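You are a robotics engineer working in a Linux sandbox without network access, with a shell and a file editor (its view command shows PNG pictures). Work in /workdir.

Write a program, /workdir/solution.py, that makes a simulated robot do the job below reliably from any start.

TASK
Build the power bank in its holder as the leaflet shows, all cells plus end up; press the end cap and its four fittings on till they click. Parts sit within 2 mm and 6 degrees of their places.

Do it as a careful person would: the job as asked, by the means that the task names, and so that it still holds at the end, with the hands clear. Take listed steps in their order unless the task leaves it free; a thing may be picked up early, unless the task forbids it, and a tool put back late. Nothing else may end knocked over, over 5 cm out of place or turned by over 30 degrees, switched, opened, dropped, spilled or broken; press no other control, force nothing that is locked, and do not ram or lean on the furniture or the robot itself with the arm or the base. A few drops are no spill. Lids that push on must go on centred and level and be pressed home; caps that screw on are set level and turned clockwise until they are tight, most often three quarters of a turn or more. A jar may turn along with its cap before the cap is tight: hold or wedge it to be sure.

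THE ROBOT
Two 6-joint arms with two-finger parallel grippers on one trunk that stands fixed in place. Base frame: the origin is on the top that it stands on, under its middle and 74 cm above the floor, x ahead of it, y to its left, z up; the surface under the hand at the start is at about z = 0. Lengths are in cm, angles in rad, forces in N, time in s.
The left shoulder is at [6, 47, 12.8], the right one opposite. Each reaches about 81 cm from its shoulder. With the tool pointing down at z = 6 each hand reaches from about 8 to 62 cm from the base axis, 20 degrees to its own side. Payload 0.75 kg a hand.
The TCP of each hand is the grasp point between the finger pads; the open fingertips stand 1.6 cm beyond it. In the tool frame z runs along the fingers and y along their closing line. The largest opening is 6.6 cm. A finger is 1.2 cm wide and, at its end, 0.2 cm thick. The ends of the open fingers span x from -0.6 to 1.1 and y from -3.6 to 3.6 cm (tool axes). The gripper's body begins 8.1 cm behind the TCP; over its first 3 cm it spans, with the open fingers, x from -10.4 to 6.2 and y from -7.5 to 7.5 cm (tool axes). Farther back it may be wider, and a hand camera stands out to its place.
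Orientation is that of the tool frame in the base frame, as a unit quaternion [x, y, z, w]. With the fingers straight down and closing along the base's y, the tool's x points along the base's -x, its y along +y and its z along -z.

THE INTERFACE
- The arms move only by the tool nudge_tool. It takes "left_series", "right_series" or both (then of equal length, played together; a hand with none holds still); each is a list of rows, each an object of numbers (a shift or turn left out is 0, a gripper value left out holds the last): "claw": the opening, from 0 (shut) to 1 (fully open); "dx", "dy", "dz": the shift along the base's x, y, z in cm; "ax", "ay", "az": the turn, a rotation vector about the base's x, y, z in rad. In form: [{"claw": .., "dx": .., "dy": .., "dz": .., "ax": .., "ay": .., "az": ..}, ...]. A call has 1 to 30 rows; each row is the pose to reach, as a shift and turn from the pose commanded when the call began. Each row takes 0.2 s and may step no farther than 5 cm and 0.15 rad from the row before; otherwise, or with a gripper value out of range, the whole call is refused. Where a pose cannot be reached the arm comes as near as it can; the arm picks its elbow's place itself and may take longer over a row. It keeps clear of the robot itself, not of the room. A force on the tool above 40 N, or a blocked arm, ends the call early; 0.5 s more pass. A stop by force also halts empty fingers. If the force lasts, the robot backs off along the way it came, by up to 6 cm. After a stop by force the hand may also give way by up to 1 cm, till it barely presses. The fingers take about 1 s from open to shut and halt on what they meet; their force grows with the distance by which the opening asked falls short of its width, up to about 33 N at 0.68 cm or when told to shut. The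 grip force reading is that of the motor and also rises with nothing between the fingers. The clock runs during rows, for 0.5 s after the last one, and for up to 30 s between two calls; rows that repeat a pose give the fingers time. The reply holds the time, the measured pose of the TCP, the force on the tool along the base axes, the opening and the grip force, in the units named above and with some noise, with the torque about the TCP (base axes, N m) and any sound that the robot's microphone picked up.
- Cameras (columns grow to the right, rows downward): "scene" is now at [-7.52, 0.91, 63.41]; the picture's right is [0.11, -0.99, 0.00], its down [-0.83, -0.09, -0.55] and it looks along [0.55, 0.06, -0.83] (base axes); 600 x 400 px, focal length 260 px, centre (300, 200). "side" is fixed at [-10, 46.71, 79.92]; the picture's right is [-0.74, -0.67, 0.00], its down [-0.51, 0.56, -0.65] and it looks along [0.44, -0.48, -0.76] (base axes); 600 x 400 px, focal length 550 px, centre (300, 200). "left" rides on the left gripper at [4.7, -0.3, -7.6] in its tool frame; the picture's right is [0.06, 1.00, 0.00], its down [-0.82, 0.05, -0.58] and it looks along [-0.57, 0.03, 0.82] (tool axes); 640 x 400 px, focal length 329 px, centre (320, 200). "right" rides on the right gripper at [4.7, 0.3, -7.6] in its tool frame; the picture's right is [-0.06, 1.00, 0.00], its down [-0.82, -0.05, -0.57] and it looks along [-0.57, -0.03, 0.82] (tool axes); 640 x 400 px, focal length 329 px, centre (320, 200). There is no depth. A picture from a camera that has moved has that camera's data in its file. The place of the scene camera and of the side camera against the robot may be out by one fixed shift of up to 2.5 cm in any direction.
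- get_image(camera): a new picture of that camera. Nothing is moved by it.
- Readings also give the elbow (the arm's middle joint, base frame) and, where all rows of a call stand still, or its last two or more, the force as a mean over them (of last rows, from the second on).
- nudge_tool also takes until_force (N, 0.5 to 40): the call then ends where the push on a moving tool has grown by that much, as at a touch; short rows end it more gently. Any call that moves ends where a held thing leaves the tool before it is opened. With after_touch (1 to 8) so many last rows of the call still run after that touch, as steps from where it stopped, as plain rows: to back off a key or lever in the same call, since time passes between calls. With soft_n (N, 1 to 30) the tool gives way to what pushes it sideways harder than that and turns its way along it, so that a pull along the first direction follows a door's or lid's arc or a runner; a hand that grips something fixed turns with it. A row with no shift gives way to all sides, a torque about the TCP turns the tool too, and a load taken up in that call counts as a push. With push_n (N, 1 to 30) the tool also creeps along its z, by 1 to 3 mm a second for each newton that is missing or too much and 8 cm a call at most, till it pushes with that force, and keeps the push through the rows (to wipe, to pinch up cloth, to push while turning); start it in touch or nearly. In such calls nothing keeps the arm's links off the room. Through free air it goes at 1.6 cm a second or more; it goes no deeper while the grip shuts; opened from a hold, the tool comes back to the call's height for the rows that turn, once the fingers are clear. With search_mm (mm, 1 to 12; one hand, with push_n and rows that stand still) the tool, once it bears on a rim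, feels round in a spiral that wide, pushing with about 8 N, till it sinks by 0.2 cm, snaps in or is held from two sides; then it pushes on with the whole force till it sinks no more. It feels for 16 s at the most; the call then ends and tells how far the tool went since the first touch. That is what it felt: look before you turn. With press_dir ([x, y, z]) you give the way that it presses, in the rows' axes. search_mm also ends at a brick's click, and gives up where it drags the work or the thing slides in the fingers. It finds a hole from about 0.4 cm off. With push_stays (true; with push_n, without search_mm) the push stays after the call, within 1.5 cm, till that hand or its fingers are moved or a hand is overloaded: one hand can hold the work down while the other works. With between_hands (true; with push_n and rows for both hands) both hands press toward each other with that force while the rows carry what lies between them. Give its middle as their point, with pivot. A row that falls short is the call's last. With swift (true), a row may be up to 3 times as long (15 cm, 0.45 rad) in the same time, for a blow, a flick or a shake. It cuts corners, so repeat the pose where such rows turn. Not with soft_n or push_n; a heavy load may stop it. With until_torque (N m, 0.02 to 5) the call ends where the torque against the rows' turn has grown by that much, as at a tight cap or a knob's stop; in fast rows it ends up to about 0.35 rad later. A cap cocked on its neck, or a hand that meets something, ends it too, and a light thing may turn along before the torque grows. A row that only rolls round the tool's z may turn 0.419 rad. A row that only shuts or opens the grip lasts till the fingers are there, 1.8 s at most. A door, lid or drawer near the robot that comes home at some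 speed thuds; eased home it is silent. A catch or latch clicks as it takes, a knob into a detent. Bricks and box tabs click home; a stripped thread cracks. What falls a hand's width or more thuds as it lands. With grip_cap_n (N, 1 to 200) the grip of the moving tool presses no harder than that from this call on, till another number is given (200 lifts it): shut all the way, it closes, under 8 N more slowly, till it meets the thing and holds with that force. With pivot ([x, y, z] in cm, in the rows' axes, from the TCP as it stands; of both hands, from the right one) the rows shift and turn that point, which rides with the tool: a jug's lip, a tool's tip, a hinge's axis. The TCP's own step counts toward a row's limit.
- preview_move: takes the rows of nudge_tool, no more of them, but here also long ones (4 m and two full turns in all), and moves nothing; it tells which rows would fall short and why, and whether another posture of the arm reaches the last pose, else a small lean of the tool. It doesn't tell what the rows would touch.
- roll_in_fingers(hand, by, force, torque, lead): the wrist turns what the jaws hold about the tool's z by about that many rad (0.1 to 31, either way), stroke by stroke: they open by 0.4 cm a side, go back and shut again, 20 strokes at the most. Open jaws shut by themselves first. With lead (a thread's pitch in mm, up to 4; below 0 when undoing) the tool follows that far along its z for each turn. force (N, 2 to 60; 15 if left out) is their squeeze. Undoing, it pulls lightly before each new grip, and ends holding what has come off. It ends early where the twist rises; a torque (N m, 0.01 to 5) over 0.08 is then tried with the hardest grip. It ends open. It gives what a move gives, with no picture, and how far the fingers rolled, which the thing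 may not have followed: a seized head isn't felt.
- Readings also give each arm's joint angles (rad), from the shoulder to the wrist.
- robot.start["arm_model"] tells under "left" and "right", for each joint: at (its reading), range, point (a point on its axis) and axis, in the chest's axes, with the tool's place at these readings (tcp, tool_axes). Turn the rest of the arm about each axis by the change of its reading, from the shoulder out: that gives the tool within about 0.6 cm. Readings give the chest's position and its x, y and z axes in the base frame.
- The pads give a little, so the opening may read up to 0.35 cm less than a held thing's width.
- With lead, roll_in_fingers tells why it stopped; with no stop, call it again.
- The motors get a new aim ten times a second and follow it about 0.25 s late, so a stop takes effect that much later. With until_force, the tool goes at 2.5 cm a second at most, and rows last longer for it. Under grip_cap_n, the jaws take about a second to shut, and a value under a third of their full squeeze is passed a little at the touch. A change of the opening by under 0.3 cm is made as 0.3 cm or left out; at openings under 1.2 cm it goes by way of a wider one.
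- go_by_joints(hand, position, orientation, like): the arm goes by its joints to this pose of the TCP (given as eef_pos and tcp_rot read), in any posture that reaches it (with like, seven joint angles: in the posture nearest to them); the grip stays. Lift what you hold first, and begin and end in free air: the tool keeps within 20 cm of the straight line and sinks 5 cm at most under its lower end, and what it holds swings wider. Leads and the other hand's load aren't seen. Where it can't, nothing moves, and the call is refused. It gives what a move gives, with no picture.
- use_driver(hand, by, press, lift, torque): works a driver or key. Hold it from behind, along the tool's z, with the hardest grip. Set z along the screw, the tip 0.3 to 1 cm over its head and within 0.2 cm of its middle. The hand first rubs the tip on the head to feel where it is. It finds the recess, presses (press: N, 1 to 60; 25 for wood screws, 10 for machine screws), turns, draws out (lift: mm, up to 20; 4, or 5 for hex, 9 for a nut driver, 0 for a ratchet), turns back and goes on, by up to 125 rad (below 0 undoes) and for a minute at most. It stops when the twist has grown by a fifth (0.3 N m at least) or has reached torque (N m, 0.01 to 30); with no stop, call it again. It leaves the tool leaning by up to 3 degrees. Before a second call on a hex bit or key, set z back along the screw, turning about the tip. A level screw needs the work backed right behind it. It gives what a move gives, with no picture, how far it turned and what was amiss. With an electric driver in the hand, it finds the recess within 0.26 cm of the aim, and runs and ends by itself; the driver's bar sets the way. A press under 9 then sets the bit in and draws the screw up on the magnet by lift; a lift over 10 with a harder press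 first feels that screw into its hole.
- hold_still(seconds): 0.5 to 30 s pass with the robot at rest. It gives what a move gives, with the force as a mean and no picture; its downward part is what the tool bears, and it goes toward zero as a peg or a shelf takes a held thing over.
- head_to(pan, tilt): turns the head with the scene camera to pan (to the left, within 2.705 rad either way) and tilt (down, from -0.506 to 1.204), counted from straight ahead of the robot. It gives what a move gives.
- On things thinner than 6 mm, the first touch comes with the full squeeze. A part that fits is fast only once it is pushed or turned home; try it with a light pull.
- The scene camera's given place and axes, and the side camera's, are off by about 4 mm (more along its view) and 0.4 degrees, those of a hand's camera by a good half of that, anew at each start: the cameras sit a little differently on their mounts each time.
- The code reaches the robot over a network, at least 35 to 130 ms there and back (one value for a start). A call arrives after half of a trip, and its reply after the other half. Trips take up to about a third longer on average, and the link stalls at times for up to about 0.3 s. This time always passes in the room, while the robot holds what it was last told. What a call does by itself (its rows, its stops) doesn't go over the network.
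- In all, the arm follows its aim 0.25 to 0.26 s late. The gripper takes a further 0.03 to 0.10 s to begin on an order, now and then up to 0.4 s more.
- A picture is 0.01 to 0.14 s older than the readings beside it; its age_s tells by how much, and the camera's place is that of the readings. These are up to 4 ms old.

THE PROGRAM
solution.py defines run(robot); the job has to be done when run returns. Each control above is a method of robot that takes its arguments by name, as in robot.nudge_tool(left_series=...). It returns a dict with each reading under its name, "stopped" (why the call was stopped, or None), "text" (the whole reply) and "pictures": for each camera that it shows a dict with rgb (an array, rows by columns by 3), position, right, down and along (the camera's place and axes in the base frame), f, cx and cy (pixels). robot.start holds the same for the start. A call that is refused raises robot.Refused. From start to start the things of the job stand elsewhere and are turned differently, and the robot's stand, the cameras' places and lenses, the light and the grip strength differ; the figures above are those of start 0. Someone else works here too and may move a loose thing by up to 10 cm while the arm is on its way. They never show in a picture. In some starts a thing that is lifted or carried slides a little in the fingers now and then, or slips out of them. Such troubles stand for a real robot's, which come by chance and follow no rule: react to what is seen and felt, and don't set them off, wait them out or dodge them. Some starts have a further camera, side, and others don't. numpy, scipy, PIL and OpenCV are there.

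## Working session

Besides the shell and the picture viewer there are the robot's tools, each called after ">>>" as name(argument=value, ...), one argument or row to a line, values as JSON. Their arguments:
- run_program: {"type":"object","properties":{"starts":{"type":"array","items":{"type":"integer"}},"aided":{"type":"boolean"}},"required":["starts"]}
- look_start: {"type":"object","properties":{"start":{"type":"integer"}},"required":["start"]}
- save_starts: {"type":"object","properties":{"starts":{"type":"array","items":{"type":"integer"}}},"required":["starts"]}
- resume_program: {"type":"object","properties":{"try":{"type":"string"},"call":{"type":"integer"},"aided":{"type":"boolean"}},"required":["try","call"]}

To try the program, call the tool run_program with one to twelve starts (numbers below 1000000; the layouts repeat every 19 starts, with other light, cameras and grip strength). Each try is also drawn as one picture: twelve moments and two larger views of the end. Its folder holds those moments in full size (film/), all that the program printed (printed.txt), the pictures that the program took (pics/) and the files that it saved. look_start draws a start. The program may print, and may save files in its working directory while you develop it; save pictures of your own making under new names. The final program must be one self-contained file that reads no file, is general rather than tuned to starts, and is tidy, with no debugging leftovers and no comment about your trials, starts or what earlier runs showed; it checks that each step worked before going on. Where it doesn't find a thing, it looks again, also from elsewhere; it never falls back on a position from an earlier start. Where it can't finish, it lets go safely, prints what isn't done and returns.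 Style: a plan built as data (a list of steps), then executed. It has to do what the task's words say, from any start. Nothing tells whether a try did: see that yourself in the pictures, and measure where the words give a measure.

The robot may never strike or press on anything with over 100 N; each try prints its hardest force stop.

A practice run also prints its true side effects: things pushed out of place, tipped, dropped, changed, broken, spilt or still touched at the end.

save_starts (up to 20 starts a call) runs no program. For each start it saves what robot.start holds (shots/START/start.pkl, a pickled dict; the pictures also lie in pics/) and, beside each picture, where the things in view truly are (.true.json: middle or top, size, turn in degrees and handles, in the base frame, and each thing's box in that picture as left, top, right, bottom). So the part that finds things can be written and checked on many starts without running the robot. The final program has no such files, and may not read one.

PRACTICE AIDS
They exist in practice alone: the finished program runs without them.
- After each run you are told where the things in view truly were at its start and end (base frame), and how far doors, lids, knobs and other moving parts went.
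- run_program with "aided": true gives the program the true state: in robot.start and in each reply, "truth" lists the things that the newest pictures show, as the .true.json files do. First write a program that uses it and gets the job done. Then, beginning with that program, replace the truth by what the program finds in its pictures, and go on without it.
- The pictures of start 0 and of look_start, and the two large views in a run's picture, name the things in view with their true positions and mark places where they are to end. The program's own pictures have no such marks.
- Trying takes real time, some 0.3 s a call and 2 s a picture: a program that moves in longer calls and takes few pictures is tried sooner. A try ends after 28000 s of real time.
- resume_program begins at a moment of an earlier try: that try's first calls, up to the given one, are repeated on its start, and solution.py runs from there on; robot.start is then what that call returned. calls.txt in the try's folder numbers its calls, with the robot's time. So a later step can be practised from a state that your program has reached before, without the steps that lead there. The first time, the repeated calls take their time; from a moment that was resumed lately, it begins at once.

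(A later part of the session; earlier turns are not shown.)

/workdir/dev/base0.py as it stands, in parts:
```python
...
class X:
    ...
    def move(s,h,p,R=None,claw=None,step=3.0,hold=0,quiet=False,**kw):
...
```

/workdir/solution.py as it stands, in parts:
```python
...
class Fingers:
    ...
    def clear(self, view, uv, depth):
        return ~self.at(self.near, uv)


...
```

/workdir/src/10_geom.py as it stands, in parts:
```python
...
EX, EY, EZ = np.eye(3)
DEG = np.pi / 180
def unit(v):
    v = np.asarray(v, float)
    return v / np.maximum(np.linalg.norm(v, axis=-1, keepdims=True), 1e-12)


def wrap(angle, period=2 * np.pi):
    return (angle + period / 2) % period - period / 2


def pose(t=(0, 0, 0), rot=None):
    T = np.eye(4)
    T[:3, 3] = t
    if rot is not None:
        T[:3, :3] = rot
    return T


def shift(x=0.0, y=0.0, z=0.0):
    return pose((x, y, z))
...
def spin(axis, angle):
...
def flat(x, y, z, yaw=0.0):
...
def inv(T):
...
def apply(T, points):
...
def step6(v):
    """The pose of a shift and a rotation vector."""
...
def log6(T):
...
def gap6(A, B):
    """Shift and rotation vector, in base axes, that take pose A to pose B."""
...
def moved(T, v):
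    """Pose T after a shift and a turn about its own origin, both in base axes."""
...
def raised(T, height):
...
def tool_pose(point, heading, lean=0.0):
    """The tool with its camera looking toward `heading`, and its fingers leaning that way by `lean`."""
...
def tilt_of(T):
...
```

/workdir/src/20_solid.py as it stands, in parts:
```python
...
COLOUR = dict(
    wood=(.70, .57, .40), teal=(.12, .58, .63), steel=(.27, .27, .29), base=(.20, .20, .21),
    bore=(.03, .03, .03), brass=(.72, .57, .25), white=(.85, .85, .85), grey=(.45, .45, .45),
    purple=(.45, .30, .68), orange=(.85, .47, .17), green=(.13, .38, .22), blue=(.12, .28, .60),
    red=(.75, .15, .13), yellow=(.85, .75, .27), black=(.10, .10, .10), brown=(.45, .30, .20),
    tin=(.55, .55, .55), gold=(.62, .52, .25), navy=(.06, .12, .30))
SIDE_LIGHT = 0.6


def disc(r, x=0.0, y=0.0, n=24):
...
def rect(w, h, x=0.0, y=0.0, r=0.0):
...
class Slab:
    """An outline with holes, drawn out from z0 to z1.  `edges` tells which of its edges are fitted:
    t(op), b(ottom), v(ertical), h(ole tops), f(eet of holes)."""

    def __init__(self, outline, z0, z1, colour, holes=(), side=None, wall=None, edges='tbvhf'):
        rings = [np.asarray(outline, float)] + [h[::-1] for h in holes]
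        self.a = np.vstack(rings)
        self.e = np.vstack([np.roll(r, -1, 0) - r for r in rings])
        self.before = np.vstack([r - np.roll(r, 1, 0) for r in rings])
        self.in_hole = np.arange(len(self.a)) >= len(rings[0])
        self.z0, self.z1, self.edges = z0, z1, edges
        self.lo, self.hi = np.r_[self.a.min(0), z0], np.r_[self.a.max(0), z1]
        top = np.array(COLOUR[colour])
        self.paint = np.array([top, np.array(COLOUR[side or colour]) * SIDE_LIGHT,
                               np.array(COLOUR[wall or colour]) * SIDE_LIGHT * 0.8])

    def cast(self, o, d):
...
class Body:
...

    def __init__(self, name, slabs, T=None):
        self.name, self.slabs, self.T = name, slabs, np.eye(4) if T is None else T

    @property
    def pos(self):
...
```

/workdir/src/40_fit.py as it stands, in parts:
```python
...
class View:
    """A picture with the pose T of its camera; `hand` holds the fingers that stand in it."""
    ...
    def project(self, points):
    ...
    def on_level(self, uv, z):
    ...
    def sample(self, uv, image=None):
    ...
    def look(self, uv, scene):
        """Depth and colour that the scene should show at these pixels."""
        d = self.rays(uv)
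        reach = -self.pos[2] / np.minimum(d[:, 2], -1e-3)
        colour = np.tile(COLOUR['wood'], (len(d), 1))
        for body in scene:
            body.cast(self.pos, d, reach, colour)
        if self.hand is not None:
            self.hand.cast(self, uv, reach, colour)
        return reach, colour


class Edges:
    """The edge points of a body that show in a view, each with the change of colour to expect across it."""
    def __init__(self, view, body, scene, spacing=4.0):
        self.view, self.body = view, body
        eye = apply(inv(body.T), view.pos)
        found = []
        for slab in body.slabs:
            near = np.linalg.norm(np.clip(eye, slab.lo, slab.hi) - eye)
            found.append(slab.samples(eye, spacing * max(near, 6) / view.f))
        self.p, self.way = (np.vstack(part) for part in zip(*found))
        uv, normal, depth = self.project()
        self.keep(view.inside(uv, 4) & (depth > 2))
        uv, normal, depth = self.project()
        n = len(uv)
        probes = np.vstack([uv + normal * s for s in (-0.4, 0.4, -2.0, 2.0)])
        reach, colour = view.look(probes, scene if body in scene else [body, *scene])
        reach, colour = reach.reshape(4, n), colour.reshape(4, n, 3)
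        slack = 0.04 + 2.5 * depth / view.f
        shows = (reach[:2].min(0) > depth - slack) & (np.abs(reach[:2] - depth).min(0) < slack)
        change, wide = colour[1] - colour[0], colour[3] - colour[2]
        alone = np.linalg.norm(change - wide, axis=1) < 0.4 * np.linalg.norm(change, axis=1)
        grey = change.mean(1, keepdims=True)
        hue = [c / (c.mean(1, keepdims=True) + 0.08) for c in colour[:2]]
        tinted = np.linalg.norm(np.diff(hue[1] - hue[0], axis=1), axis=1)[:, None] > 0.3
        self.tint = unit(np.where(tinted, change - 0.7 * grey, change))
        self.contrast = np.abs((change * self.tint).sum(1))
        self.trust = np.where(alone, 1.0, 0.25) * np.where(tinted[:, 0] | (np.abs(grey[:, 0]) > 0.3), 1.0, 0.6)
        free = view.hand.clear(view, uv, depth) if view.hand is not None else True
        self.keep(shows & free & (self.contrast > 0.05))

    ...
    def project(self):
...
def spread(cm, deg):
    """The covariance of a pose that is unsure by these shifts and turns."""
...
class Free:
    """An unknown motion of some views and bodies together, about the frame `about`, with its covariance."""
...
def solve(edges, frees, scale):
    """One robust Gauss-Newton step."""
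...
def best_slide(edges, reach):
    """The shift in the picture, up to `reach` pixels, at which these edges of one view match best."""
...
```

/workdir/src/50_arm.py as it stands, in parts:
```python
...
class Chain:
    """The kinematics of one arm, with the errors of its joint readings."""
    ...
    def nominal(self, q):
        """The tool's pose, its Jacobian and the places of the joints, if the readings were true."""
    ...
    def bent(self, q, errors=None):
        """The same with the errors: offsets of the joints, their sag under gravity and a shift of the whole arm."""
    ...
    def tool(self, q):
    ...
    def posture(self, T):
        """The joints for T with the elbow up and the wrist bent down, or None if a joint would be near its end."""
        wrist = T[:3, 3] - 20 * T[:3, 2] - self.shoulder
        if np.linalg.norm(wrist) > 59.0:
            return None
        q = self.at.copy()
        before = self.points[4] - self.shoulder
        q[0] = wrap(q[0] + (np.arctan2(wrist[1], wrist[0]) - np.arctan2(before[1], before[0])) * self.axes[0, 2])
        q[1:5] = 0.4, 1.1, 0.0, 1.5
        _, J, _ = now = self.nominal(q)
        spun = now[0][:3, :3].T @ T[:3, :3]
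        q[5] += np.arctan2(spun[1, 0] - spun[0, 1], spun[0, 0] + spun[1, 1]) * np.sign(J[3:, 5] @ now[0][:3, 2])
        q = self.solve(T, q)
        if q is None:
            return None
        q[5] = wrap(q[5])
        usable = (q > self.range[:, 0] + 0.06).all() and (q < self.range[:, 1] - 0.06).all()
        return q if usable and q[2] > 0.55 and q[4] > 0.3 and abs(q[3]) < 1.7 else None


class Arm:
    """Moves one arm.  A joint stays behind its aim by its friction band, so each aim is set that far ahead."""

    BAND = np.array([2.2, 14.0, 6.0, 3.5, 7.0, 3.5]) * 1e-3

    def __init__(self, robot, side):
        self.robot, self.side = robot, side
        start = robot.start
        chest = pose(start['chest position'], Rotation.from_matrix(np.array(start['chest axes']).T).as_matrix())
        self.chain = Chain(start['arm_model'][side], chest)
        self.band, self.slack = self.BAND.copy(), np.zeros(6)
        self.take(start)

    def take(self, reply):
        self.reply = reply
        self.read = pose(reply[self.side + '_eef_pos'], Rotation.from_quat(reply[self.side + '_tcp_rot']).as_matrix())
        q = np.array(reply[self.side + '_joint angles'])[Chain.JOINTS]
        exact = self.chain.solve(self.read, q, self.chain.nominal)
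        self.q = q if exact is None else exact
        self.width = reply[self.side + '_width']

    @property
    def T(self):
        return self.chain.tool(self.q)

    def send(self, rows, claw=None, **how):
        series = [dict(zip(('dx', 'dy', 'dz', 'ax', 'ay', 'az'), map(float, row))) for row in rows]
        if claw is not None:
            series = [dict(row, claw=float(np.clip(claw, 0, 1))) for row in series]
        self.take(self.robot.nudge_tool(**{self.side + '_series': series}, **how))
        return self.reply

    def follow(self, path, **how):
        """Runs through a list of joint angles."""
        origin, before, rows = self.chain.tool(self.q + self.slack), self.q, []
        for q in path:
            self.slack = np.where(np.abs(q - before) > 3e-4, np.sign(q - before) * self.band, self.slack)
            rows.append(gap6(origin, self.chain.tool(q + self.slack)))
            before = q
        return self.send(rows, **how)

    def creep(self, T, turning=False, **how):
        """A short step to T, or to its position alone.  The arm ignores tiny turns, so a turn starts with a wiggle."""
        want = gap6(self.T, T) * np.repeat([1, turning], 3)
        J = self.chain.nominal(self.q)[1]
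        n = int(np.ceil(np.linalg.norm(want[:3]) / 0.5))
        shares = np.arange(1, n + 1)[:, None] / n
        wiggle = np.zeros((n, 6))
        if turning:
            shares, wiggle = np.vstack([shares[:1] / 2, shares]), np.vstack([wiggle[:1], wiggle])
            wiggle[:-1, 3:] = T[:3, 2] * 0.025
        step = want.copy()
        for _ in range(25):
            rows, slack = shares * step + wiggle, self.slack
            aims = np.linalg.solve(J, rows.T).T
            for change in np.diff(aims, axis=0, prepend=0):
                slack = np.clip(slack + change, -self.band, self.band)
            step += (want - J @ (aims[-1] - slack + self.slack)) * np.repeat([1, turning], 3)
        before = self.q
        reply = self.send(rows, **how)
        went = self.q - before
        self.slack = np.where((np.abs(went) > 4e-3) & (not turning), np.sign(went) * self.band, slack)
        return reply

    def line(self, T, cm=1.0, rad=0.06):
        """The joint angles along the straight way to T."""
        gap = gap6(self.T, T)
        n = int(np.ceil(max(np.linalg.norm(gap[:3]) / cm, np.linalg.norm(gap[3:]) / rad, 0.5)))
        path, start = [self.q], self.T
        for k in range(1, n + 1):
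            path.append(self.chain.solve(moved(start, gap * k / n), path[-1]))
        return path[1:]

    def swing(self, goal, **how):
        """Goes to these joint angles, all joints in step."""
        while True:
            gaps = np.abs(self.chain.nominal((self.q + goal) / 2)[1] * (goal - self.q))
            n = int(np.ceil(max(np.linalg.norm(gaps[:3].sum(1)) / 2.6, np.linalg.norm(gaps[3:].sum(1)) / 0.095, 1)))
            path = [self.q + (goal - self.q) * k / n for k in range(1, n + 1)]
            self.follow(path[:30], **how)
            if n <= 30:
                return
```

View /workdir/v/a.png

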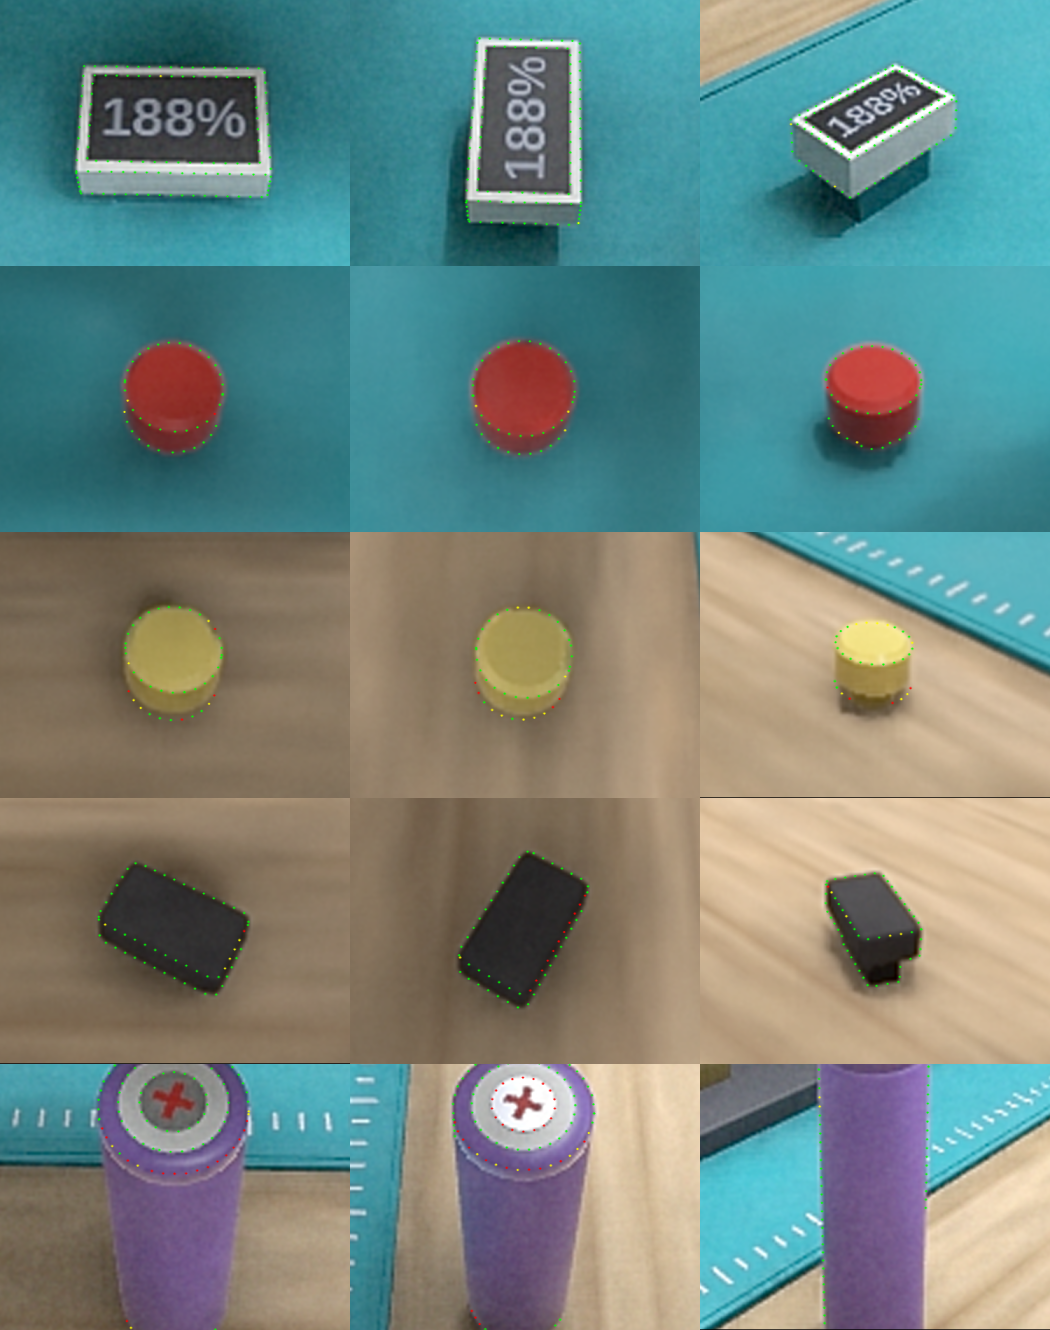

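```bash
cd /workdir; cp src/30_parts.py dev/parts_D.py; cat > src/30_parts.py <<'E'
# ---------------------------------------------------------------- the parts (x is the long axis, z = 0 the foot)

CORNERS = ((1, 1), (1, -1), (-1, 1), (-1, -1))
BORES = (np.arange(6) - 2.5) * 2.058
PORTS, WINDOW, BUTTON, LENS = (-4.41, -2.0), 0.8, 3.3, 5.0


def decal(outline, z, colour, edges='t'):
    return Slab(outline, z - 0.01, z + 0.002, colour, edges=edges)


def corner_pieces(x, y, inner, thick, length, *rest, **more):
    """An L-shaped piece in each corner of the rectangle (+-x, +-y)."""
    ell = np.array([(x, inner), (x, y), (x - length, y), (x - length, y - thick[1]),
                    (x - thick[0], y - thick[1]), (x - thick[0], inner)])
    return [Slab((ell * (sx, sy))[::sx * sy], *rest, **more) for sx, sy in CORNERS]


def knob(colour, stem):
    return [Slab(disc(0.6), 0.55, 1.09, colour, rounded=True), Slab(disc(stem, n=12), 0, 0.55, colour, rounded=True)]


@dataclass(eq=False)
class Kind:
    """`turns`: in how many turns about z it looks the same (0: in all).  `tip`: how low the fingertips grip it."""
    name: str
    size: tuple
    slabs: list
    turns: int = 2
    tip: float = 0.0
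    leans: tuple = (0, 6, 12)


MAT = Kind('mat', (68, 28, 0.3), [Slab(rect(68, 28, r=1.0), 0, 0.3, 'teal', edges='tb')])
RACK = Kind('rack', (12.4, 9.2, 1.5), [
    Slab(rect(12.4, 9.2), 0, 1.5, 'white', [disc(1.0, x, y) for x in (-4.2, 0, 4.2) for y in (-2.7, 2.7)], edges='tbv')])
HOLDER = Kind('holder', (17, 8, 0.8), [
    Slab(rect(17, 8, r=0.57), 0, 0.77, 'steel'),
    *corner_pieces(7.408, 2.293, 0.17, (0.72, 0.72), 2.119, 0.77, 2.0, 'brass')])
BASE = Kind('base', (14.8, 3.6, 2.39), [
    Slab(rect(13.1, 2.9, r=0.45), 0, 1.2, 'base', edges=''),
    Slab(rect(12.638, 2.417, r=0.3), 1.2, 2.39, 'base', [disc(0.939, x) for x in BORES], wall='bore', edges='th')])
CELL = Kind('cell', (1.82, 1.82, 6.5), [
    Slab(disc(0.91), 0.06, 6.44, 'purple', rounded=True), Slab(disc(0.665), 6.44, 6.5, 'white', edges='t')],
    turns=0, tip=4.7, leans=(10, 18, 26, 0))
SPACER = Kind('spacer', (12.63, 2.44, 1.36), [
    Slab(rect(12.63, 2.44, r=0.25), 0, 0.67, 'orange', [rect(12.0, 1.9)], edges='bv'),
    Slab(rect(12.63, 2.44, r=0.25), 0.67, 0.82, 'orange', [disc(0.402, x) for x in BORES], edges='th'),
    *corner_pieces(6.228, 1.181, 0.4, (0.3, 0.15), 0.9, 0.82, 1.36, 'orange', edges='t'),
    *[Slab(rect(1.5, 0.35, 5.1 * sx, 0.85 * sy), 0.82, 1.1, 'orange', edges='') for sx, sy in CORNERS]],
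    tip=0.2, leans=(6, 12, 0, 18))
STRIP = Kind('contact strip', (11.22, 1.11, 0.28), [
    Slab(rect(11.22, 1.11), 0, 0.23, 'brown'), Slab(rect(11.0, 0.8), 0.23, 0.29, 'tin', edges=''),
    *[decal(disc(0.19, x, n=12), 0.29, 'gold') for x in BORES]], tip=-0.12)
BOARD = Kind('board', (11.83, 2.02, 0.8), [
    Slab(rect(11.83, 2.02, r=0.12), 0, 0.16, 'green', edges='tb'),
    *[Slab(rect(1.45, 0.725, x), 0.16, 0.805, 'tin', side='green', edges='t') for x in (-4.425, -2.013)],
    Slab(rect(2.257, 1.464, WINDOW), 0.16, 0.395, 'black', [rect(2.1, 1.3, WINDOW)]),
    Slab(rect(0.615, 0.615, 3.313), 0.16, 0.495, 'tin', side='green', edges='t'),
    Slab(disc(0.205, 5.05, n=12), 0.16, 0.745, 'white')], turns=1, tip=-0.2)
GAUGE = Kind('gauge', (2.02, 1.22, 0.6), [
    Slab(rect(2.02, 1.22), 0, 0.6, 'white'), decal(rect(1.805, 0.995), 0.6, 'base')], turns=1, tip=0.25)
SLEEVE = Kind('sleeve', (13.16, 2.89, 7.1), [
    Slab(rect(13.16, 2.89, r=0.47), 0, 7.1, 'blue', [rect(12.815, 2.545, r=0.3)], wall='navy', edges='tbvh')],
    tip=5.0, leans=(10, 18, 26, 0))
CAP = Kind('end cap', (13.16, 2.93, 1.0), [
    Slab(rect(13.16, 2.93, r=0.52), 0.155, 1.0, 'white', edges='tbv'), Slab(rect(12.6, 2.4), 0, 0.155, 'grey', edges=''),
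    *[decal(rect(1.27, 0.565, x), 1.0, 'base') for x in PORTS], decal(rect(2.18, 1.275, 0.81), 1.0, 'black'),
    decal(disc(0.347, BUTTON, n=16), 1.0, 'base'), decal(disc(0.395, LENS, n=16), 1.0, 'base')],
    turns=1, tip=0.3, leans=(6, 12, 0, 18))
RED = Kind('red button', (1.2, 1.2, 1.15), knob('red', 0.3), turns=0, tip=0.6)
YELLOW = Kind('yellow lens', (1.2, 1.2, 1.15), knob('yellow', 0.35), turns=0, tip=0.6)
COVER = Kind('port cover', (1.68, 0.99, 1.05), [
    Slab(rect(1.68, 0.985, r=0.12), 0.56, 1.02, 'black', rounded=True),
    Slab(rect(1.2, 0.5), 0, 0.56, 'black', rounded=True)], tip=0.6)


class Thing(Body):
    """One part of a kind, where it was last seen."""

    def __init__(self, kind, T):
        super().__init__(kind.slabs, T)
        self.kind, self.built = kind, False

    @property
    def middle(self):
        return apply(self.T, (0, 0, self.kind.size[2] / 2))

    def outline(self):
        """Points all over its box."""
        x, y, z = (np.linspace(-s / 2, s / 2, int(s / 1.5) + 2) for s in self.kind.size)
        grid = np.stack(np.meshgrid(x, y, z + self.kind.size[2] / 2), -1).reshape(-1, 3)
        return grid * (1, 1, 1) if self.kind.turns else grid * (0.8, 0.8, 1)

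    def distance(self, points):
        half = np.array(self.kind.size) / 2
        p = np.abs(apply(inv(self.T), points) - (0, 0, half[2]))
        if self.kind.turns:
            out = p - half
        else:
            out = np.c_[np.hypot(p[:, 0], p[:, 1]) - half[0], p[:, 2] - half[2]]
        return np.linalg.norm(np.maximum(out, 0), axis=1) + np.minimum(out.max(1), 0)
E
python3 - <<'E'
s=open('/workdir/src/20_solid.py').read()
s=s.replace("side=None, wall=None, edges='tbvhf'):","side=None, wall=None, edges='tbvhf', rounded=False):")
s=s.replace('''h(ole tops), f(eet of holes)."""''','''h(ole tops), f(eet of holes).  A rounded slab shows only its outline."""''')
s=s.replace('''        top = np.array(COLOUR[colour])
        self.paint = np.array([top, np.array(COLOUR[side or colour]) * SIDE_LIGHT,
                               np.array(COLOUR[wall or colour]) * SIDE_LIGHT * 0.8])
''','''        light = (0.85, 0.85, 0.85) if rounded else (1.0, 0.6, 0.48)
        self.paint = np.array([COLOUR[c or colour] for c in (colour, side, wall)]) * np.array(light)[:, None]
''').replace("SIDE_LIGHT = 0.6\n","")
s=s.replace('''    def __init__(self, name, slabs, T=None):
        self.name, self.slabs, self.T = name, slabs, np.eye(4) if T is None else T
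''','''    def __init__(self, slabs, T):
        self.slabs, self.T = slabs, T
''')
open('/workdir/src/20_solid.py','w').write(s)
s=open('/workdir/src/10_geom.py').read()
s="from dataclasses import dataclass\n\n"+s
open('/workdir/src/10_geom.py','w').write(s)
E
cat > src/45_hand.py <<'E'
class Fingers:
    """The outline of both fingers in their own camera's picture.  `mount` is the camera's pose in the tool frame."""

    RIM = np.array([(1.82, 2.59, -3.5), (0.94, 0.0, 1.46), (-0.11, 0.0, 1.46), (-1.88, 0.49, -3.5)])
    ROOT = np.array([(-1.88, 9.0, -3.5), (1.0, 9.0, -3.5)])
    KNUCKLE = np.array([(2.35, 1.0, -4.0), (2.35, 9.0, -4.0), (0.0, 9.0, -5.0), (0.0, 1.0, -5.0)])

    def __init__(self, view, mount, width):
        self.view, self.width = view, width
        self.mask = np.zeros(view.rgb.shape[:2], np.uint8)
        for side in (-1, 1):
            for outline in (np.vstack([self.RIM, self.ROOT]), self.KNUCKLE):
                cv2.fillPoly(self.mask, [np.round(self.pixels(outline, side, mount) * 16).astype(np.int32)], 1, shift=4)
        self.near = cv2.dilate(self.mask, np.ones((9, 9), np.uint8))

    def pixels(self, points, side, mount):
        p = apply(inv(mount), (points + (0, self.width / 2, 0)) * (1, side, 1))
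        return p[:, :2] / p[:, 2:] * self.view.f + self.view.centre

    @staticmethod
    def at(mask, uv):
        return mask[np.clip(np.round(uv[:, 1]).astype(int), 0, mask.shape[0] - 1),
                    np.clip(np.round(uv[:, 0]).astype(int), 0, mask.shape[1] - 1)] > 0

    def cast(self, uv, reach, colour):
        hidden = self.at(self.mask, uv)
        reach[hidden], colour[hidden] = 1.0, COLOUR['black']

    def rims(self, mount):
        """For the three edges at the end of each finger: where it starts, where it ends, and its outward normal."""
        for side in (-1, 1):
            uv = self.pixels(self.RIM, side, mount)
            for a, b in ((uv[1], uv[1] + (uv[0] - uv[1]) * 0.4), (uv[1], uv[2]), (uv[2], uv[2] + (uv[3] - uv[2]) * 0.6)):
                normal = unit((b - a)[::-1] * (1, -1))
                yield a, b, normal * np.sign(normal @ (a - uv.mean(0)))

    def measure(self, mount, span):
        """Finds those edges in the picture."""
        s, self.seen = np.arange(-span, span, 0.1), []
        for a, b, normal in self.rims(mount):
            points = a + np.linspace(0.2, 0.8, 5)[:, None] * (b - a)
            line = points[:, None] + normal * s[:, None]
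            level = sum(self.view.sample(line + normal[::-1] * (k, -k)) for k in range(-2, 3)).mean(2) / 5
            slope = gaussian_filter1d(level, 7, axis=1, order=1) * 10
            self.seen.append((points + normal * s[slope.argmax(1), None])[slope.max(1) > 0.03])

    def misfit(self, mount):
        return np.concatenate([(seen - a) @ normal for (a, _, normal), seen in zip(self.rims(mount), self.seen)])
E
python3 - <<'E'
s=open('/workdir/src/40_fit.py').read()
s=s.replace("self.hand.cast(self, uv, reach, colour)","self.hand.cast(uv, reach, colour)").replace("view.hand.clear(view, uv, depth)","~view.hand.at(view.hand.near, uv)")
open('/workdir/src/40_fit.py','w').write(s)
s=open('/workdir/src/50_arm.py').read()
s=s[:s.index('class Arm:')]+'''class Arm:
    """Moves one arm.  Friction keeps each joint behind its aim, so the aim is set that far ahead (`slack`)."""

    BAND = np.array([2.2, 14.0, 6.0, 3.5, 7.0, 3.5]) * 1e-3

    def __init__(self, robot, side):
        self.robot, self.side = robot, side
        start = robot.start
        chest = pose(start['chest position'], Rotation.from_matrix(np.array(start['chest axes']).T).as_matrix())
        self.chain = Chain(start['arm_model'][side], chest)
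        self.slack = np.zeros(6)
        self.held = self.grip = None
        self.take(start)
        self.full = self.width
        self.mount = inv(self.read) @ View(start['pictures'][side]).T

    def take(self, reply):
        self.reply = reply
        self.read = pose(reply[self.side + '_eef_pos'], Rotation.from_quat(reply[self.side + '_tcp_rot']).as_matrix())
        q = np.array(reply[self.side + '_joint angles'])[Chain.JOINTS]
        exact = self.chain.solve(self.read, q, self.chain.nominal)
        self.q = q if exact is None else exact
        self.width = reply[self.side + '_width']
        if self.held:
            self.held.T = self.T @ self.grip

    @property
    def T(self):
        return self.chain.tool(self.q)

    def view(self):
        view = View(self.robot.get_image(camera=self.side)['pictures'][self.side], self.T @ self.mount)
        view.hand = Fingers(view, self.mount, self.width)
        return view

    def send(self, rows, width=None, **how):
        """Runs rows of shifts and turns; tells whether they ran to their end."""
        series = [dict(zip(('dx', 'dy', 'dz', 'ax', 'ay', 'az'), map(float, row))) for row in rows]
        if width is not None:
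            series = [dict(row, claw=float(np.clip(width / self.full, 0, 1))) for row in series]
        self.take(self.robot.nudge_tool(**{self.side + '_series': series}, **how))
        if self.reply['stopped']:
            self.slack = np.zeros(6)
        return not self.reply['stopped']

    def jaws(self, width):
        return self.send(np.zeros((2, 6)), width)

    def follow(self, path, width=None, rest=0):
        """Runs through a list of joint angles, and rests for some rows at its end."""
        path = list(path) + [path[-1]] * rest
        for first in range(0, len(path), 28):
            origin, before, rows = self.chain.tool(self.q + self.slack), path[first - 1] if first else self.q, []
            last = np.zeros(6)
            for q in path[first:first + 28]:
                self.slack = np.where(np.abs(q - before) > 3e-4, np.sign(q - before) * self.BAND, self.slack)
                step = gap6(origin, self.chain.tool(q + self.slack)) - last
                last = last + step / max(1.0, np.linalg.norm(step[:3]) / 4.8, np.linalg.norm(step[3:]) / 0.14)
                rows.append(last)
                before = q
            if not self.send(rows, width):
                return False
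        return True

    def creep(self, T, turning=False, **how):
        """A short step to T, or to its position alone.  The arm ignores tiny turns, so a turn starts with a wiggle."""
        used = np.repeat([1, turning], 3)
        want, J = gap6(self.T, T) * used, self.chain.nominal(self.q)[1]
        n = int(np.ceil(max(np.linalg.norm(want[:3]) / 0.5, np.linalg.norm(want[3:]) / 0.05, 0.5)))
        shares, wiggle = np.arange(1, n + 1)[:, None] / n, np.zeros((n + turning, 6))
        if turning:
            shares = np.vstack([shares[:1] / 2, shares])
            wiggle[:-1, 3:] = T[:3, 2] * 0.025
        step = want.copy()
        for _ in range(25):
            rows, slack = shares * step + wiggle, self.slack
            aims = np.linalg.solve(J, rows.T).T
            for change in np.diff(aims, axis=0, prepend=0):
                slack = np.clip(slack + change, -self.BAND, self.BAND)
            step += (want - J @ (aims[-1] - slack + self.slack)) * used
        before = self.q
        if not self.send(rows, **how):
            return False
        went = self.q - before
        self.slack = np.where((np.abs(went) > 4e-3) & (not turning), np.sign(went) * self.BAND, slack)
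        return True

    def line(self, T, cm=1.0, q=None):
        """The joint angles along the straight way to T, as far as the arm reaches."""
        path = [self.q if q is None else q]
        start = self.chain.tool(path[0])
        gap = gap6(start, T)
        n = int(np.ceil(max(np.linalg.norm(gap[:3]) / cm, np.linalg.norm(gap[3:]) / 0.07, 0.5)))
        for k in range(1, n + 1):
            q = self.chain.solve(moved(start, gap * k / n), path[-1])
            if q is None or not self.chain.usable(q, 0.02):
                break
            path.append(q)
        return path[1:] or path

    def arc(self, start, goal):
        """The joint angles between two postures, all joints in step, easing in and out."""
        speeds = np.array([self.chain.nominal(q)[1] @ (goal - start) for q in np.linspace(start, goal, 5)])
        n = max(np.linalg.norm(speeds[:, :3], axis=1).max() / 3.0, np.linalg.norm(speeds[:, 3:], axis=1).max() / 0.1)
        steps = np.r_[0.5, np.ones(int(n)), 0.5]
        return [start + (goal - start) * part for part in np.cumsum(steps) / steps.sum()]
'''
s=s.replace('''        usable = (q > self.range[:, 0] + 0.06).all() and (q < self.range[:, 1] - 0.06).all()
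        return q if usable and q[2] > 0.55 and q[4] > 0.3 and abs(q[3]) < 1.7 else None
''','''        return q if self.usable(q, 0.08) else None

    def usable(self, q, margin):
        inside = (q > self.range[:, 0] + margin).all() and (q < self.range[:, 1] - margin).all()
        return inside and q[2] > 0.45 + margin and q[4] > 0.2 + margin and abs(q[3]) < 1.8 - margin
''').replace("        _, J, _ = now = self.nominal(q)\n        spun = now[0][:3, :3].T","        now, J, _ = self.nominal(q)\n        spun = now[:3, :3].T").replace("J[3:, 5] @ now[0][:3, 2]","J[3:, 5] @ now[:3, 2]")
open('/workdir/src/50_arm.py','w').write(s)
E
cat > src/55_space.py <<'E'
# ---------------------------------------------------------------- keeping clear

class Trouble(Exception):
    """A step went wrong."""


def lattice(xs, ys, zs, radius):
    points = np.stack(np.meshgrid(xs, ys, zs), -1).reshape(-1, 3)
    return np.c_[points, np.full(len(points), radius)]


def finger_balls():
    balls = []
    for z in (1.4, 0.8, 0.1, -0.7, -1.6, -2.5, -3.5, -5.0, -6.5):
        part = min((1.46 - z) / 5, 1.2)
        balls.append(lattice(np.linspace(-0.11 - 1.8 * part, 0.94 + 0.9 * part, 3), (0.5 * part + 0.1, 2.6 * part + 0.2), [z],
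                             0.1 + 0.35 * part))
    return np.vstack(balls)


FINGER = finger_balls()
PALM = np.vstack([lattice((-2, 0, 2), np.linspace(-6.8, 6.8, 9), [-8.8], 1.4),
                  lattice((3.5, 5.3), (-1, 1), [-8.2], 1.6), lattice((-9.6, -7, -4.5), (-1.5, 1.5), (-11.3, -13.5), 1.6),
                  lattice([0], [0], (-12, -15, -18, -21), 4.5)])
POLE = [Thing(Kind('pole', (9.4, 9.4, 7), [], turns=0), np.eye(4)),
        Thing(Kind('pole', (6.4, 6.4, 70), [], turns=0), spin(EY, -5 * DEG))]


def room(arm, q, width, obstacles, load=None):
    """How far the arm in posture q, with the points `load` in its tool frame, stays from the table and the obstacles."""
    T, _, joints = arm.chain.bent(q)
    finger = FINGER + (0, width / 2, 0, 0)
    balls = np.vstack([finger, finger * (1, -1, 1, 1), PALM] + ([] if load is None else [np.c_[load, load[:, 0] * 0]]))
    points = np.vstack([apply(T, balls[:, :3]), np.linspace(joints[2], joints[4], 7)])
    radii = np.r_[balls[:, 3], np.full(7, 4.0)]
    least = (points[:, 2] - radii).min()
    for thing in obstacles:
        near = np.linalg.norm(points - thing.middle, axis=1) - radii < np.linalg.norm(thing.kind.size) / 2 + least
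        if near.any():
            least = min(least, (thing.distance(points[near]) - radii[near]).min())
    return least


def lifted(arm, q, height):
    """Posture q with the arm swung up at the shoulder till the tool is that high."""
    q = q.copy()
    while arm.chain.tool(q)[2, 3] < height and q[1] > -1.0:
        q += (0, -0.02, 0, 0, 0.02 * (q[4] < 2.05), 0)
    return q


def route(arm, goal, width, obstacles):
    """The lowest of some ways to the posture `goal` that keeps clear, or None."""
    load = apply(arm.grip, arm.held.outline()) if arm.held else None
    ends = [room(arm, q, width, obstacles, load) for q in (arm.q, goal)]
    for height, drawn_in in ((0, 0), (11, 0), (14, 0), (18, 0), (23, 0), (18, 0.4), (25, 0.4), (25, -0.4)):
        vias = [lifted(arm, q, height) for q in (arm.q, goal)]
        if drawn_in:
            vias.insert(1, lifted(arm, (vias[0] + vias[1]) / 2 + np.array([0, -0.7, 1, 0, -0.3, 0]) * drawn_in, height))
        path = [arm.q]
        for q in vias + [goal]:
            if np.abs(q - path[-1]).max() > 1e-6:
                path += arm.arc(path[-1], q)
        tips = np.array([arm.chain.tool(q)[:3, 3] for q in path])
        needed = np.minimum(1.5, np.min([end - 0.1 + 0.15 * np.linalg.norm(tips - tip, axis=1)
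                                         for end, tip in zip(ends, tips[[0, -1]])], axis=0))
        if all(arm.chain.usable(q, 0) and room(arm, q, width, obstacles, load) >= need for q, need in zip(path[1:], needed[1:])):
            return path[1:] or path
    return None
E
cat > src/60_bench.py <<'E'
# ---------------------------------------------------------------- the bench: what is where, and how the arms get there

def facing(rot, point, seen_at):
    """The tool's pose, turned as `rot`, that has the point at these tool coordinates."""
    return pose(point - rot[:3, :3] @ seen_at, rot[:3, :3])


class Bench:
    def __init__(self, robot):
        self.robot = robot
        self.arms = [Arm(robot, side) for side in ('left', 'right')]
        self.things = list(POLE)

    def all(self, kind):
        return [thing for thing in self.things if thing.kind is kind]

    def one(self, kind):
        return self.all(kind)[0]

    def others(self, *these):
        return [thing for thing in self.things if thing not in these]

    # -- moving

    def fits(self, arm, T, width, *ignored, load=None):
        """The room that the arm has at pose T; less than none if it is out of reach."""
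        q = arm.chain.posture(T)
        return -9.0 if q is None else room(arm, q, width, self.others(arm.held, *ignored), load)

    def travel(self, arm, T, width=None, rest=2):
        for other in self.arms:
            if other is not arm and np.linalg.norm(other.T[:3, 3] - self.home(other)[:3, 3]) > 6:
                self.go(other, self.home(other), other.full, 0)
        self.go(arm, T, width, rest)

    def go(self, arm, T, width, rest):
        goal = arm.chain.posture(T)
        for _ in range(3):
            path = goal is not None and route(arm, goal, max(width or 0, arm.width), self.others(arm.held))
            if not path:
                raise Trouble('the %s arm has no free way' % arm.side)
            if width is not None:
                rest = max(rest, int(abs(width - arm.width) + 1) - len(path))
            if arm.follow(path, width, rest):
                return
        raise Trouble('the %s arm was stopped: %s' % (arm.side, arm.reply['stopped']))

    @staticmethod
    def home(arm):
        return tool_pose(arm.chain.shoulder * (1, 0.9, 0) + (18, 0, 24), 0)

    # -- measuring

    def locate(self, views, things, cm, deg, slide=0):
        """Fits the things, as one, to the views.  Returns how well the last view agrees with that."""
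        lead, view = things[0], views[-1]
        if slide:
            edges = [e for e in (Edges(view, thing, self.things) for thing in things) if len(e)]
            if not edges:
                return 0.0
            point = apply(edges[0].body.T, edges[0].p.mean(0))
            jump = pose(view.on_level(view.project(point) + best_slide(edges, slide)[0], point[2]) - point)
            for thing in things:
                thing.T = jump @ thing.T
        turns = np.broadcast_to(deg, 3) * (1, 1, lead.kind.turns > 0)
        frees = [Free(things, pose(lead.middle, lead.T[:3, :3]), spread(cm, turns))]
        frees += [Free([v], v.T, spread(0.008, 0.04)) for v in views]
        poses = [v.T for v in views]
        edges = refine([(v, thing) for v in views for thing in things], frees, self.things,
                       (8, 6, 4, 3, 2, 2) if slide else (4, 3, 2, 2))
        last = edges[-len(things):]
        count = sum(len(e) for e in last)
        agreement = sum(e.agreement() * len(e) for e in last) / count if count > 10 else 0.0
        for v, T in zip(views, poses):
            v.T = T
        return agreement

    def calibrate(self, arm, first):
        """Looks at the holder from several sides and fits the errors of the arm's readings and of its camera's mount."""
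        group, chain, mount = [self.one(HOLDER), self.one(BASE)], arm.chain, arm.mount
        homes = [thing.T for thing in group]
        ahead = np.arctan2(*(group[0].pos - chain.shoulder)[1::-1])
        inward = np.sign(chain.shoulder[1])
        unsure = np.r_[chain.UNSURE, [0.25] * 3, [0.3 * DEG] * 3, np.array([2, 2, 0.1]) * (1 if first else 1e-4)]
        x, shots = np.zeros(len(unsure)), []

        def unpack(x):
            return x[:16], mount @ step6(x[16:22]), homes[0] @ flat(x[22], x[23], 0, x[24])

        def misfit(x):
            errors, camera, holder = unpack(x)
            found = [weight @ log6(inv(seen) @ inv(holder) @ chain.bent(q, errors)[0] @ camera) for q, seen, weight, _ in shots]
            return np.concatenate(found + [shot[3].misfit(camera) * 0.7 for shot in shots[2:]] + [x / unsure])

        for heading, lean, height, width in ((0, 8, 11, 6.6), (50, 0, 10, 6.6), (100, -10, 10, 5.2), (-40, 10, 10, 6.6),
                                             (-85, -10, 10, 4), (0, 35, 10, 6.6), (-25, 20, 15, 2.5), (10, 12, 20, 1)):
            aim = np.array([4.7 - (height + 7.6) * np.tan((21 if width > 4.5 else 14) * DEG), 0, height])
            options = [raised(facing(tool_pose((0, 0, 0), ahead + heading * DEG * inward, (lean + more) * DEG), group[1].middle, aim), up)
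                       for up in (0, 2, 4) for more in (0, 8 if abs(heading) < 90 else -8)]
            T = next((T for T in options if self.fits(arm, T, arm.full) > 1.5), None)
            if T is None:
                continue
            self.travel(arm, T, width, rest=3)
            view = arm.view()
            edges = [e for e in (Edges(view, thing, self.things) for thing in group) if len(e)]
            du, dv = best_slide(edges, 12 if len(shots) > 1 else 50)[0] / view.f
            view.T = view.T @ step6(np.array([0, 0, 0, dv, -du, 0]))
            free = Free([view], view.T, spread(1, 3))
            edges = refine([(view, thing) for thing in group], [free], self.things, (12, 9, 6, 4, 3, 2))
            if edges[0].agreement() < 0.6:
                continue
            weight = np.linalg.inv(np.linalg.cholesky(free.cov + spread(0.008, 0.03)))
            shots.append((arm.q, inv(group[0].T) @ view.T, weight, view.hand))
            for shot in shots[2:]:
                shot[3].measure(arm.mount, 9 if len(shots) < 6 else 4)
            x = least_squares(misfit, x, x_scale=unsure, loss='soft_l1', f_scale=1.5, max_nfev=12).x
            chain.errors, arm.mount, holder = unpack(x)
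            for thing, home in zip(group, homes):
                thing.T = holder @ inv(homes[0]) @ home
        if len(shots) < 5:
            raise Trouble('the %s hand could not see the holder well enough' % arm.side)
E
cat > src/80_skills.py <<'E'
# ---------------------------------------------------------------- picking and placing

PAD = np.array([0.42, 0.0, 1.1])
TIPS = Fingers.RIM[1:3]


def grasp(kind, heading, lean):
    """The tool's pose in the frame of the part that it grips."""
    rot = tool_pose((0, 0, 0), heading, lean)
    tips, pad = apply(rot, TIPS), apply(rot, PAD)
    return pose((-pad[0], -pad[1], kind.tip - tips[:, 2].min())) @ rot


@dataclass
class Move:
    """How a thing is carried: `hold` is the tool's pose in the thing's frame, `turn` spins its goal about z."""
    arm: Arm
    thing: Thing
    hold: np.ndarray
    turn: float
    span: float
    gap: float


class Builder(Bench):

    def choose(self, things, goal):
        """The best way to bring one of the things to the goal."""
        best, best_score = None, -np.inf
        for thing in things:
            kind = thing.kind
            for arm in self.arms:
                away = 0.0 if goal[:3, 0] @ (goal[:3, 3] - arm.chain.shoulder) > 0 else np.pi
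                turns = np.arange(kind.turns or 12) * 2 * np.pi / (kind.turns or 12)
                for rank, lean in enumerate(kind.leans):
                    at_goal = goal @ grasp(kind, away, lean * DEG)
                    q = arm.chain.posture(raised(at_goal, 4.5))
                    if q is None or self.fits(arm, at_goal, kind.size[1], *self.things[2:]) < 0:
                        continue
                    for turn in turns:
                        hold = grasp(kind, away + turn, lean * DEG)
                        T = thing.T @ hold
                        p = arm.chain.posture(T)
                        if p is None or min(self.fits(arm, look, arm.full) for look in self.looks(T)) < 0.3:
                            continue
                        for gap in (1.4, 0.7):
                            space = room(arm, p, kind.size[1] + gap, self.others(thing, *self.all(MAT)))
                            score = (min(space, 0.8) * 3 + gap - 0.4 * rank + 4 * min(q[2], 0.9) + 3 * min(p[2], 0.9)
                                     - 0.5 * abs(p[5] + 0.3) - 2 * max(p[4] - 1.9, 0))
                            if space > -0.05 and score > best_score:
                                best, best_score = Move(arm, thing, hold, -turn, kind.size[1], gap), score
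        return best

    @staticmethod
    def looks(T):
        point = apply(T, PAD)
        return facing(T, point, (-3.0, 0, 9.0)), facing(T, point, (0.0, 0, 5.0))

    def lower(self, arm, T, heights, tolerance):
        """Comes down in steps to the last height over T, and starts anew until it arrives close to the plumb line."""
        for attempt in range(4):
            if attempt:
                arm.follow(arm.line(raised(T, heights[0] + 0.8)))
            for k, height in enumerate(heights):
                if not arm.creep(raised(T, height), k < 2 and len(heights) > k + 2):
                    raise Trouble('the hand met something')
            error = gap6(arm.T, T)
            if np.hypot(*error[:2]) + 4 * abs(error[5]) * (tolerance < 0.1) < tolerance * (1 + 0.25 * attempt):
                return

    def pick(self, move):
        arm, thing = move.arm, move.thing
        views = []
        for k in range(2):
            self.travel(arm, self.looks(thing.T @ move.hold)[k], arm.full)
            views.append(arm.view())
            if self.locate(views, [thing], (0.5, 0.5, 0.2), (2, 2, 6), slide=(25, 0)[k]) < 0.55:
                raise Trouble('the %s is not where it was' % thing.kind.name)
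        T = thing.T @ move.hold
        arm.follow(arm.line(raised(T, 2.4), 0.6), move.span + move.gap, rest=2)
        self.lower(arm, T, (1.7, 1.0, 0.45), 0.12)
        arm.creep(T)
        before = thing.T
        arm.jaws(0)
        if abs(arm.width - move.span + 0.15) > 0.4:
            raise Trouble('the fingers missed the %s' % thing.kind.name)
        grip = inv(arm.T) @ before
        grip[1, 3] -= apply(grip, apply(move.hold, PAD) * (1, 0, 1))[1]
        arm.held, arm.grip = thing, grip
        arm.follow(arm.line(raised(arm.T, 4.0), 0.8), rest=2)
        self.check_grip(arm, arm.view(), 0.06, 2.0)

    def check_grip(self, arm, view, cm, deg):
        """Measures how the thing sits in the fingers."""
        thing = arm.held
        about = arm.T @ pose(PAD)
        free = Free([thing], about, spread((cm, 0.03, cm), (deg / 2, deg, deg / 2)))
        edges = refine([(view, thing)], [free], self.things, (6, 4, 3, 2))
        arm.grip = inv(arm.T) @ thing.T
        return edges[0].agreement()

    def tool_for(self, arm, goal):
        """The tool's pose that brings the held thing to the goal."""
        T = goal @ inv(arm.grip)
        if not arm.held.kind.turns:
            across = goal[:3, :3].T @ T[:3, 1]
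            T = goal @ spin(EZ, wrap(np.pi / 2 - np.arctan2(across[1], across[0]), np.pi)) @ inv(arm.grip)
        return T

    def place(self, move, step):
        arm, thing = move.arm, move.thing
        support = [t for t in self.all(step.on) if t.built]
        views = []

        def target():
            return self.tool_for(arm, support[0].T @ flat(*step.at, move.turn))

        for back, aside in ((4.0, 3.5), (2.0, -3.5), (0, 0)):
            T = target()
            offset = unit(T[:3, 0] * (1, 1, 0)) * back + T[:3, 1] * aside
            self.travel(arm, raised(pose(offset) @ T, step.depth + 2.8))
            views.append(arm.view())
            self.check_grip(arm, views[-1], 0.03, 1.0)
            self.locate(views, support, 0.1, 0.4)
        T = target()
        self.lower(arm, raised(T, step.depth), (2.2, 1.6, 1.1, 0.65, 0.25), 0.06)
        for height in np.linspace(step.depth - 0.2, -0.1, int(step.depth / 0.7) + 2):
            arm.creep(raised(T, height))
        arm.held, thing.built = None, True
        arm.jaws(move.span + 0.8)
        arm.follow(arm.line(raised(arm.T, 3.5), 0.8))
        self.travel(arm, self.looks(T)[0], arm.full)
        view = arm.view()
        self.locate([view], support, 0.05, 0.3)
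        self.locate([view], [thing], 0.3, 2)
E
cat > src/90_plan.py <<'E'
# ---------------------------------------------------------------- the plan

@dataclass
class Step:
    """A part goes to `at` in the frame of the part `on`; it is guided over the last `depth` of its way down."""
    kind: Kind
    on: Kind
    at: tuple
    depth: float
    click: bool = False


PLAN = [*[Step(CELL, BASE, (x, 0, 0.4), 2.0) for x in BORES[::-1]],
        Step(SPACER, BASE, (0, 0, 6.25), 0.65),
        Step(STRIP, SPACER, (0, 0, 0.82), 0.55),
        Step(BOARD, SPACER, (0, 0, 1.1), 0.3),
        Step(GAUGE, BOARD, (WINDOW, 0, 0.16), 0.25),
        Step(SLEEVE, BASE, (0, 0, 1.2), 6.9),
        Step(CAP, SLEEVE, (0, 0, 6.95), 0.2, True),
        Step(RED, CAP, (BUTTON, 0, 0.45), 0.55, True),
        Step(YELLOW, CAP, (LENS, 0, 0.45), 0.55, True),
        *[Step(COVER, CAP, (x, 0, 0.45), 0.55, True) for x in PORTS]]
E
cat > dev/hooks.py <<'E'
import pickle, time, traceback
np.set_printoptions(precision=2,suppress=True,linewidth=200)
LOG=open('log.txt','w'); PICS=[]; T0=time.time(); NCALL=[0]
def log(*a):
    LOG.write(' '.join(str(x) for x in a)+'\n'); LOG.flush()
def v6(g): return '%s mm %s deg'%(np.round(g[:3]*10,1),np.round(g[3:]/DEG,1))
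def draw(view,edges,name):
    z=2; im=(np.clip(view.rgb[:,:,::-1],0,1)**.7*255).astype(np.uint8); im=cv2.resize(im,None,fx=z,fy=z,interpolation=cv2.INTER_CUBIC)
    for e in edges:
        if not len(e): continue
        e.measure(2.0); uv=e.project()[0]; err=e.misfit()[0]
        for p,r,s in zip(uv,err,e.sure):
            q=(p+.5)*z-.5
            cv2.circle(im,(int(q[0]*16),int(q[1]*16)),16,(0,255,0) if s>0 and abs(r)<.6 else (0,255,255) if s>0 and abs(r)<1.2 else (0,0,255),-1,cv2.LINE_AA,4)
    cv2.imwrite(name,cv2.rotate(im,cv2.ROTATE_180),[1,85])
_send=Arm.send
def send(self,rows,width=None,**how):
    r=_send(self,rows,width,**how); NCALL[0]+=1; o=self.reply
    extra={k:v for k,v in o.items() if not k.startswith(('left','right','chest','head','text','pictures','truth')) and k!='t' and v}
    if extra or how: log('   call',NCALL[0],how,extra,'F',o[self.side+'_force'])
    return r
Arm.send=send
_view=Arm.view
def view(self):
    v=_view(self); NCALL[0]+=1; v.n=NCALL[0]; v.side=self.side; v.drawn=[]; return v
Arm.view=view
_refine=refine
def refine(pairs,*a,**k):
    e=_refine(pairs,*a,**k); v=pairs[-1][0]
    if hasattr(v,'n'):
        v.drawn=[x for x in v.drawn if not any(x.body is y.body for y in e)]+[x for x in e if x.view is v]; v.dirty=True
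        draw(v,v.drawn,'o%04d.jpg'%v.n)
    return e
_creep=Arm.creep
def creep(self,T,turning=False,**how):
    r=_creep(self,T,turning,**how); log('   creep',NCALL[0],'z %.2f'%T[2,3],'err',v6(gap6(T,self.T)),'F',self.reply[self.side+'_force']); return r
Arm.creep=creep
_locate=Bench.locate
def locate(self,views,things,*a,**k):
    T=things[0].T; r=_locate(self,views,things,*a,**k)
    log('  locate',views[-1].n,things[0].kind.name,'agree %.2f'%r,'moved',v6(gap6(T,things[0].T)),'at',things[0].pos,'tilt %.1f'%(tilt_of(things[0].T)/DEG)); return r
Bench.locate=locate
_cg=Builder.check_grip
def check_grip(self,arm,view,*a,**k):
    g=arm.grip; r=_cg(self,arm,view,*a,**k); log('  grip',view.n,'agree',r,'moved',v6(gap6(pose(-PAD)@g@inv(g)@pose(PAD),pose(-PAD)@arm.grip@inv(g)@pose(PAD))),'w',arm.width); return r
Builder.check_grip=check_grip
def save(b,name):
    pickle.dump(dict(things=[(t.kind.name,t.T,t.built) for t in b.things[2:]],arms=[(a.chain.errors,a.mount,a.slack,a.full) for a in b.arms],n=NCALL[0]),open(name,'wb'))
def from_truth(b,robot):
    seen={}
    for t in robot.start['truth']: seen[(t['name'],tuple(t['centre']))]=t
    for t in robot.get_image(camera='scene')['truth']: seen[(t['name'],tuple(t['centre']))]=t
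    NCALL[0]+=1
    for t in seen.values():
        for k,n in ((CELL,'purple cell'),(SPACER,'spacer'),(STRIP,'strip'),(BOARD,'board'),(GAUGE,'gauge'),(SLEEVE,'sleeve'),(CAP,'end cap'),(RED,'red'),(YELLOW,'yellow'),(COVER,'cover')):
            if n in t['name']: b.things.append(Thing(k,flat(*t['centre'],t['yaw']*DEG)@spin(EX,t.get('tilt',0)*DEG)@shift(z=-k.size[2]/2)))
    hx,hy=b.one(CAP).pos[:2]+(-7.5,20); Y=-np.pi/2
    b.things+=[Thing(HOLDER,flat(hx,hy,.3,Y)),Thing(BASE,flat(hx,hy,1.1,Y)),Thing(MAT,flat(hx+5.5,hy,0,Y)),Thing(RACK,flat(hx-1,hy+17.5,.3,Y)),
        Thing(Kind('leaflet',(2,44,27),[]),flat(hx+23,-11,0)@spin(EY,10*DEG))]
    b.one(BASE).built=True
E
cat > dev/x_t1.py <<'E'
def run(robot):
    b=Builder(robot); from_truth(b,robot)
    try:
        for k,a in enumerate(b.arms):
            b.calibrate(a,k==0); log('calibrated',a.chain.errors[:6]/DEG,log6(a.mount),b.one(HOLDER).pos,time.time()-T0)
        for step in PLAN[:4]:
            goal=[t for t in b.all(step.on) if t.built][0].T@shift(*step.at)
            m=b.choose([t for t in b.all(step.kind) if not t.built and tilt_of(t.T)<.3],goal)
            log('STEP',step.kind.name,NCALL[0],m.arm.side,m.thing.pos,'turn',m.turn,'gap',m.gap,'lean %.0f'%(180-tilt_of(m.hold)/DEG),'time %.0f'%(time.time()-T0))
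            b.pick(m); b.place(m,step); log('RESULT',v6(log6(inv(b.one(step.on).T@flat(*step.at,m.turn))@m.thing.T)))
    except Exception:
        log(traceback.format_exc()); print('failed')
E
cat > dev/build.sh <<'E'
#!/bin/sh
# usage: build.sh [extra files appended after src/*.py]  -> solution.py
cd /workdir
python3 - "$@" <<'P'
import glob,sys
fs=sorted(glob.glob('src/*.py'))+sys.argv[1:]
open('solution.py','w').write('\n\n\n'.join(open(f).read().strip('\n') for f in fs)+'\n')
compile(open('solution.py').read(),'solution.py','exec')
P
E
dev/build.sh dev/hooks.py dev/x_t1.py
```

```text
(no output)
```

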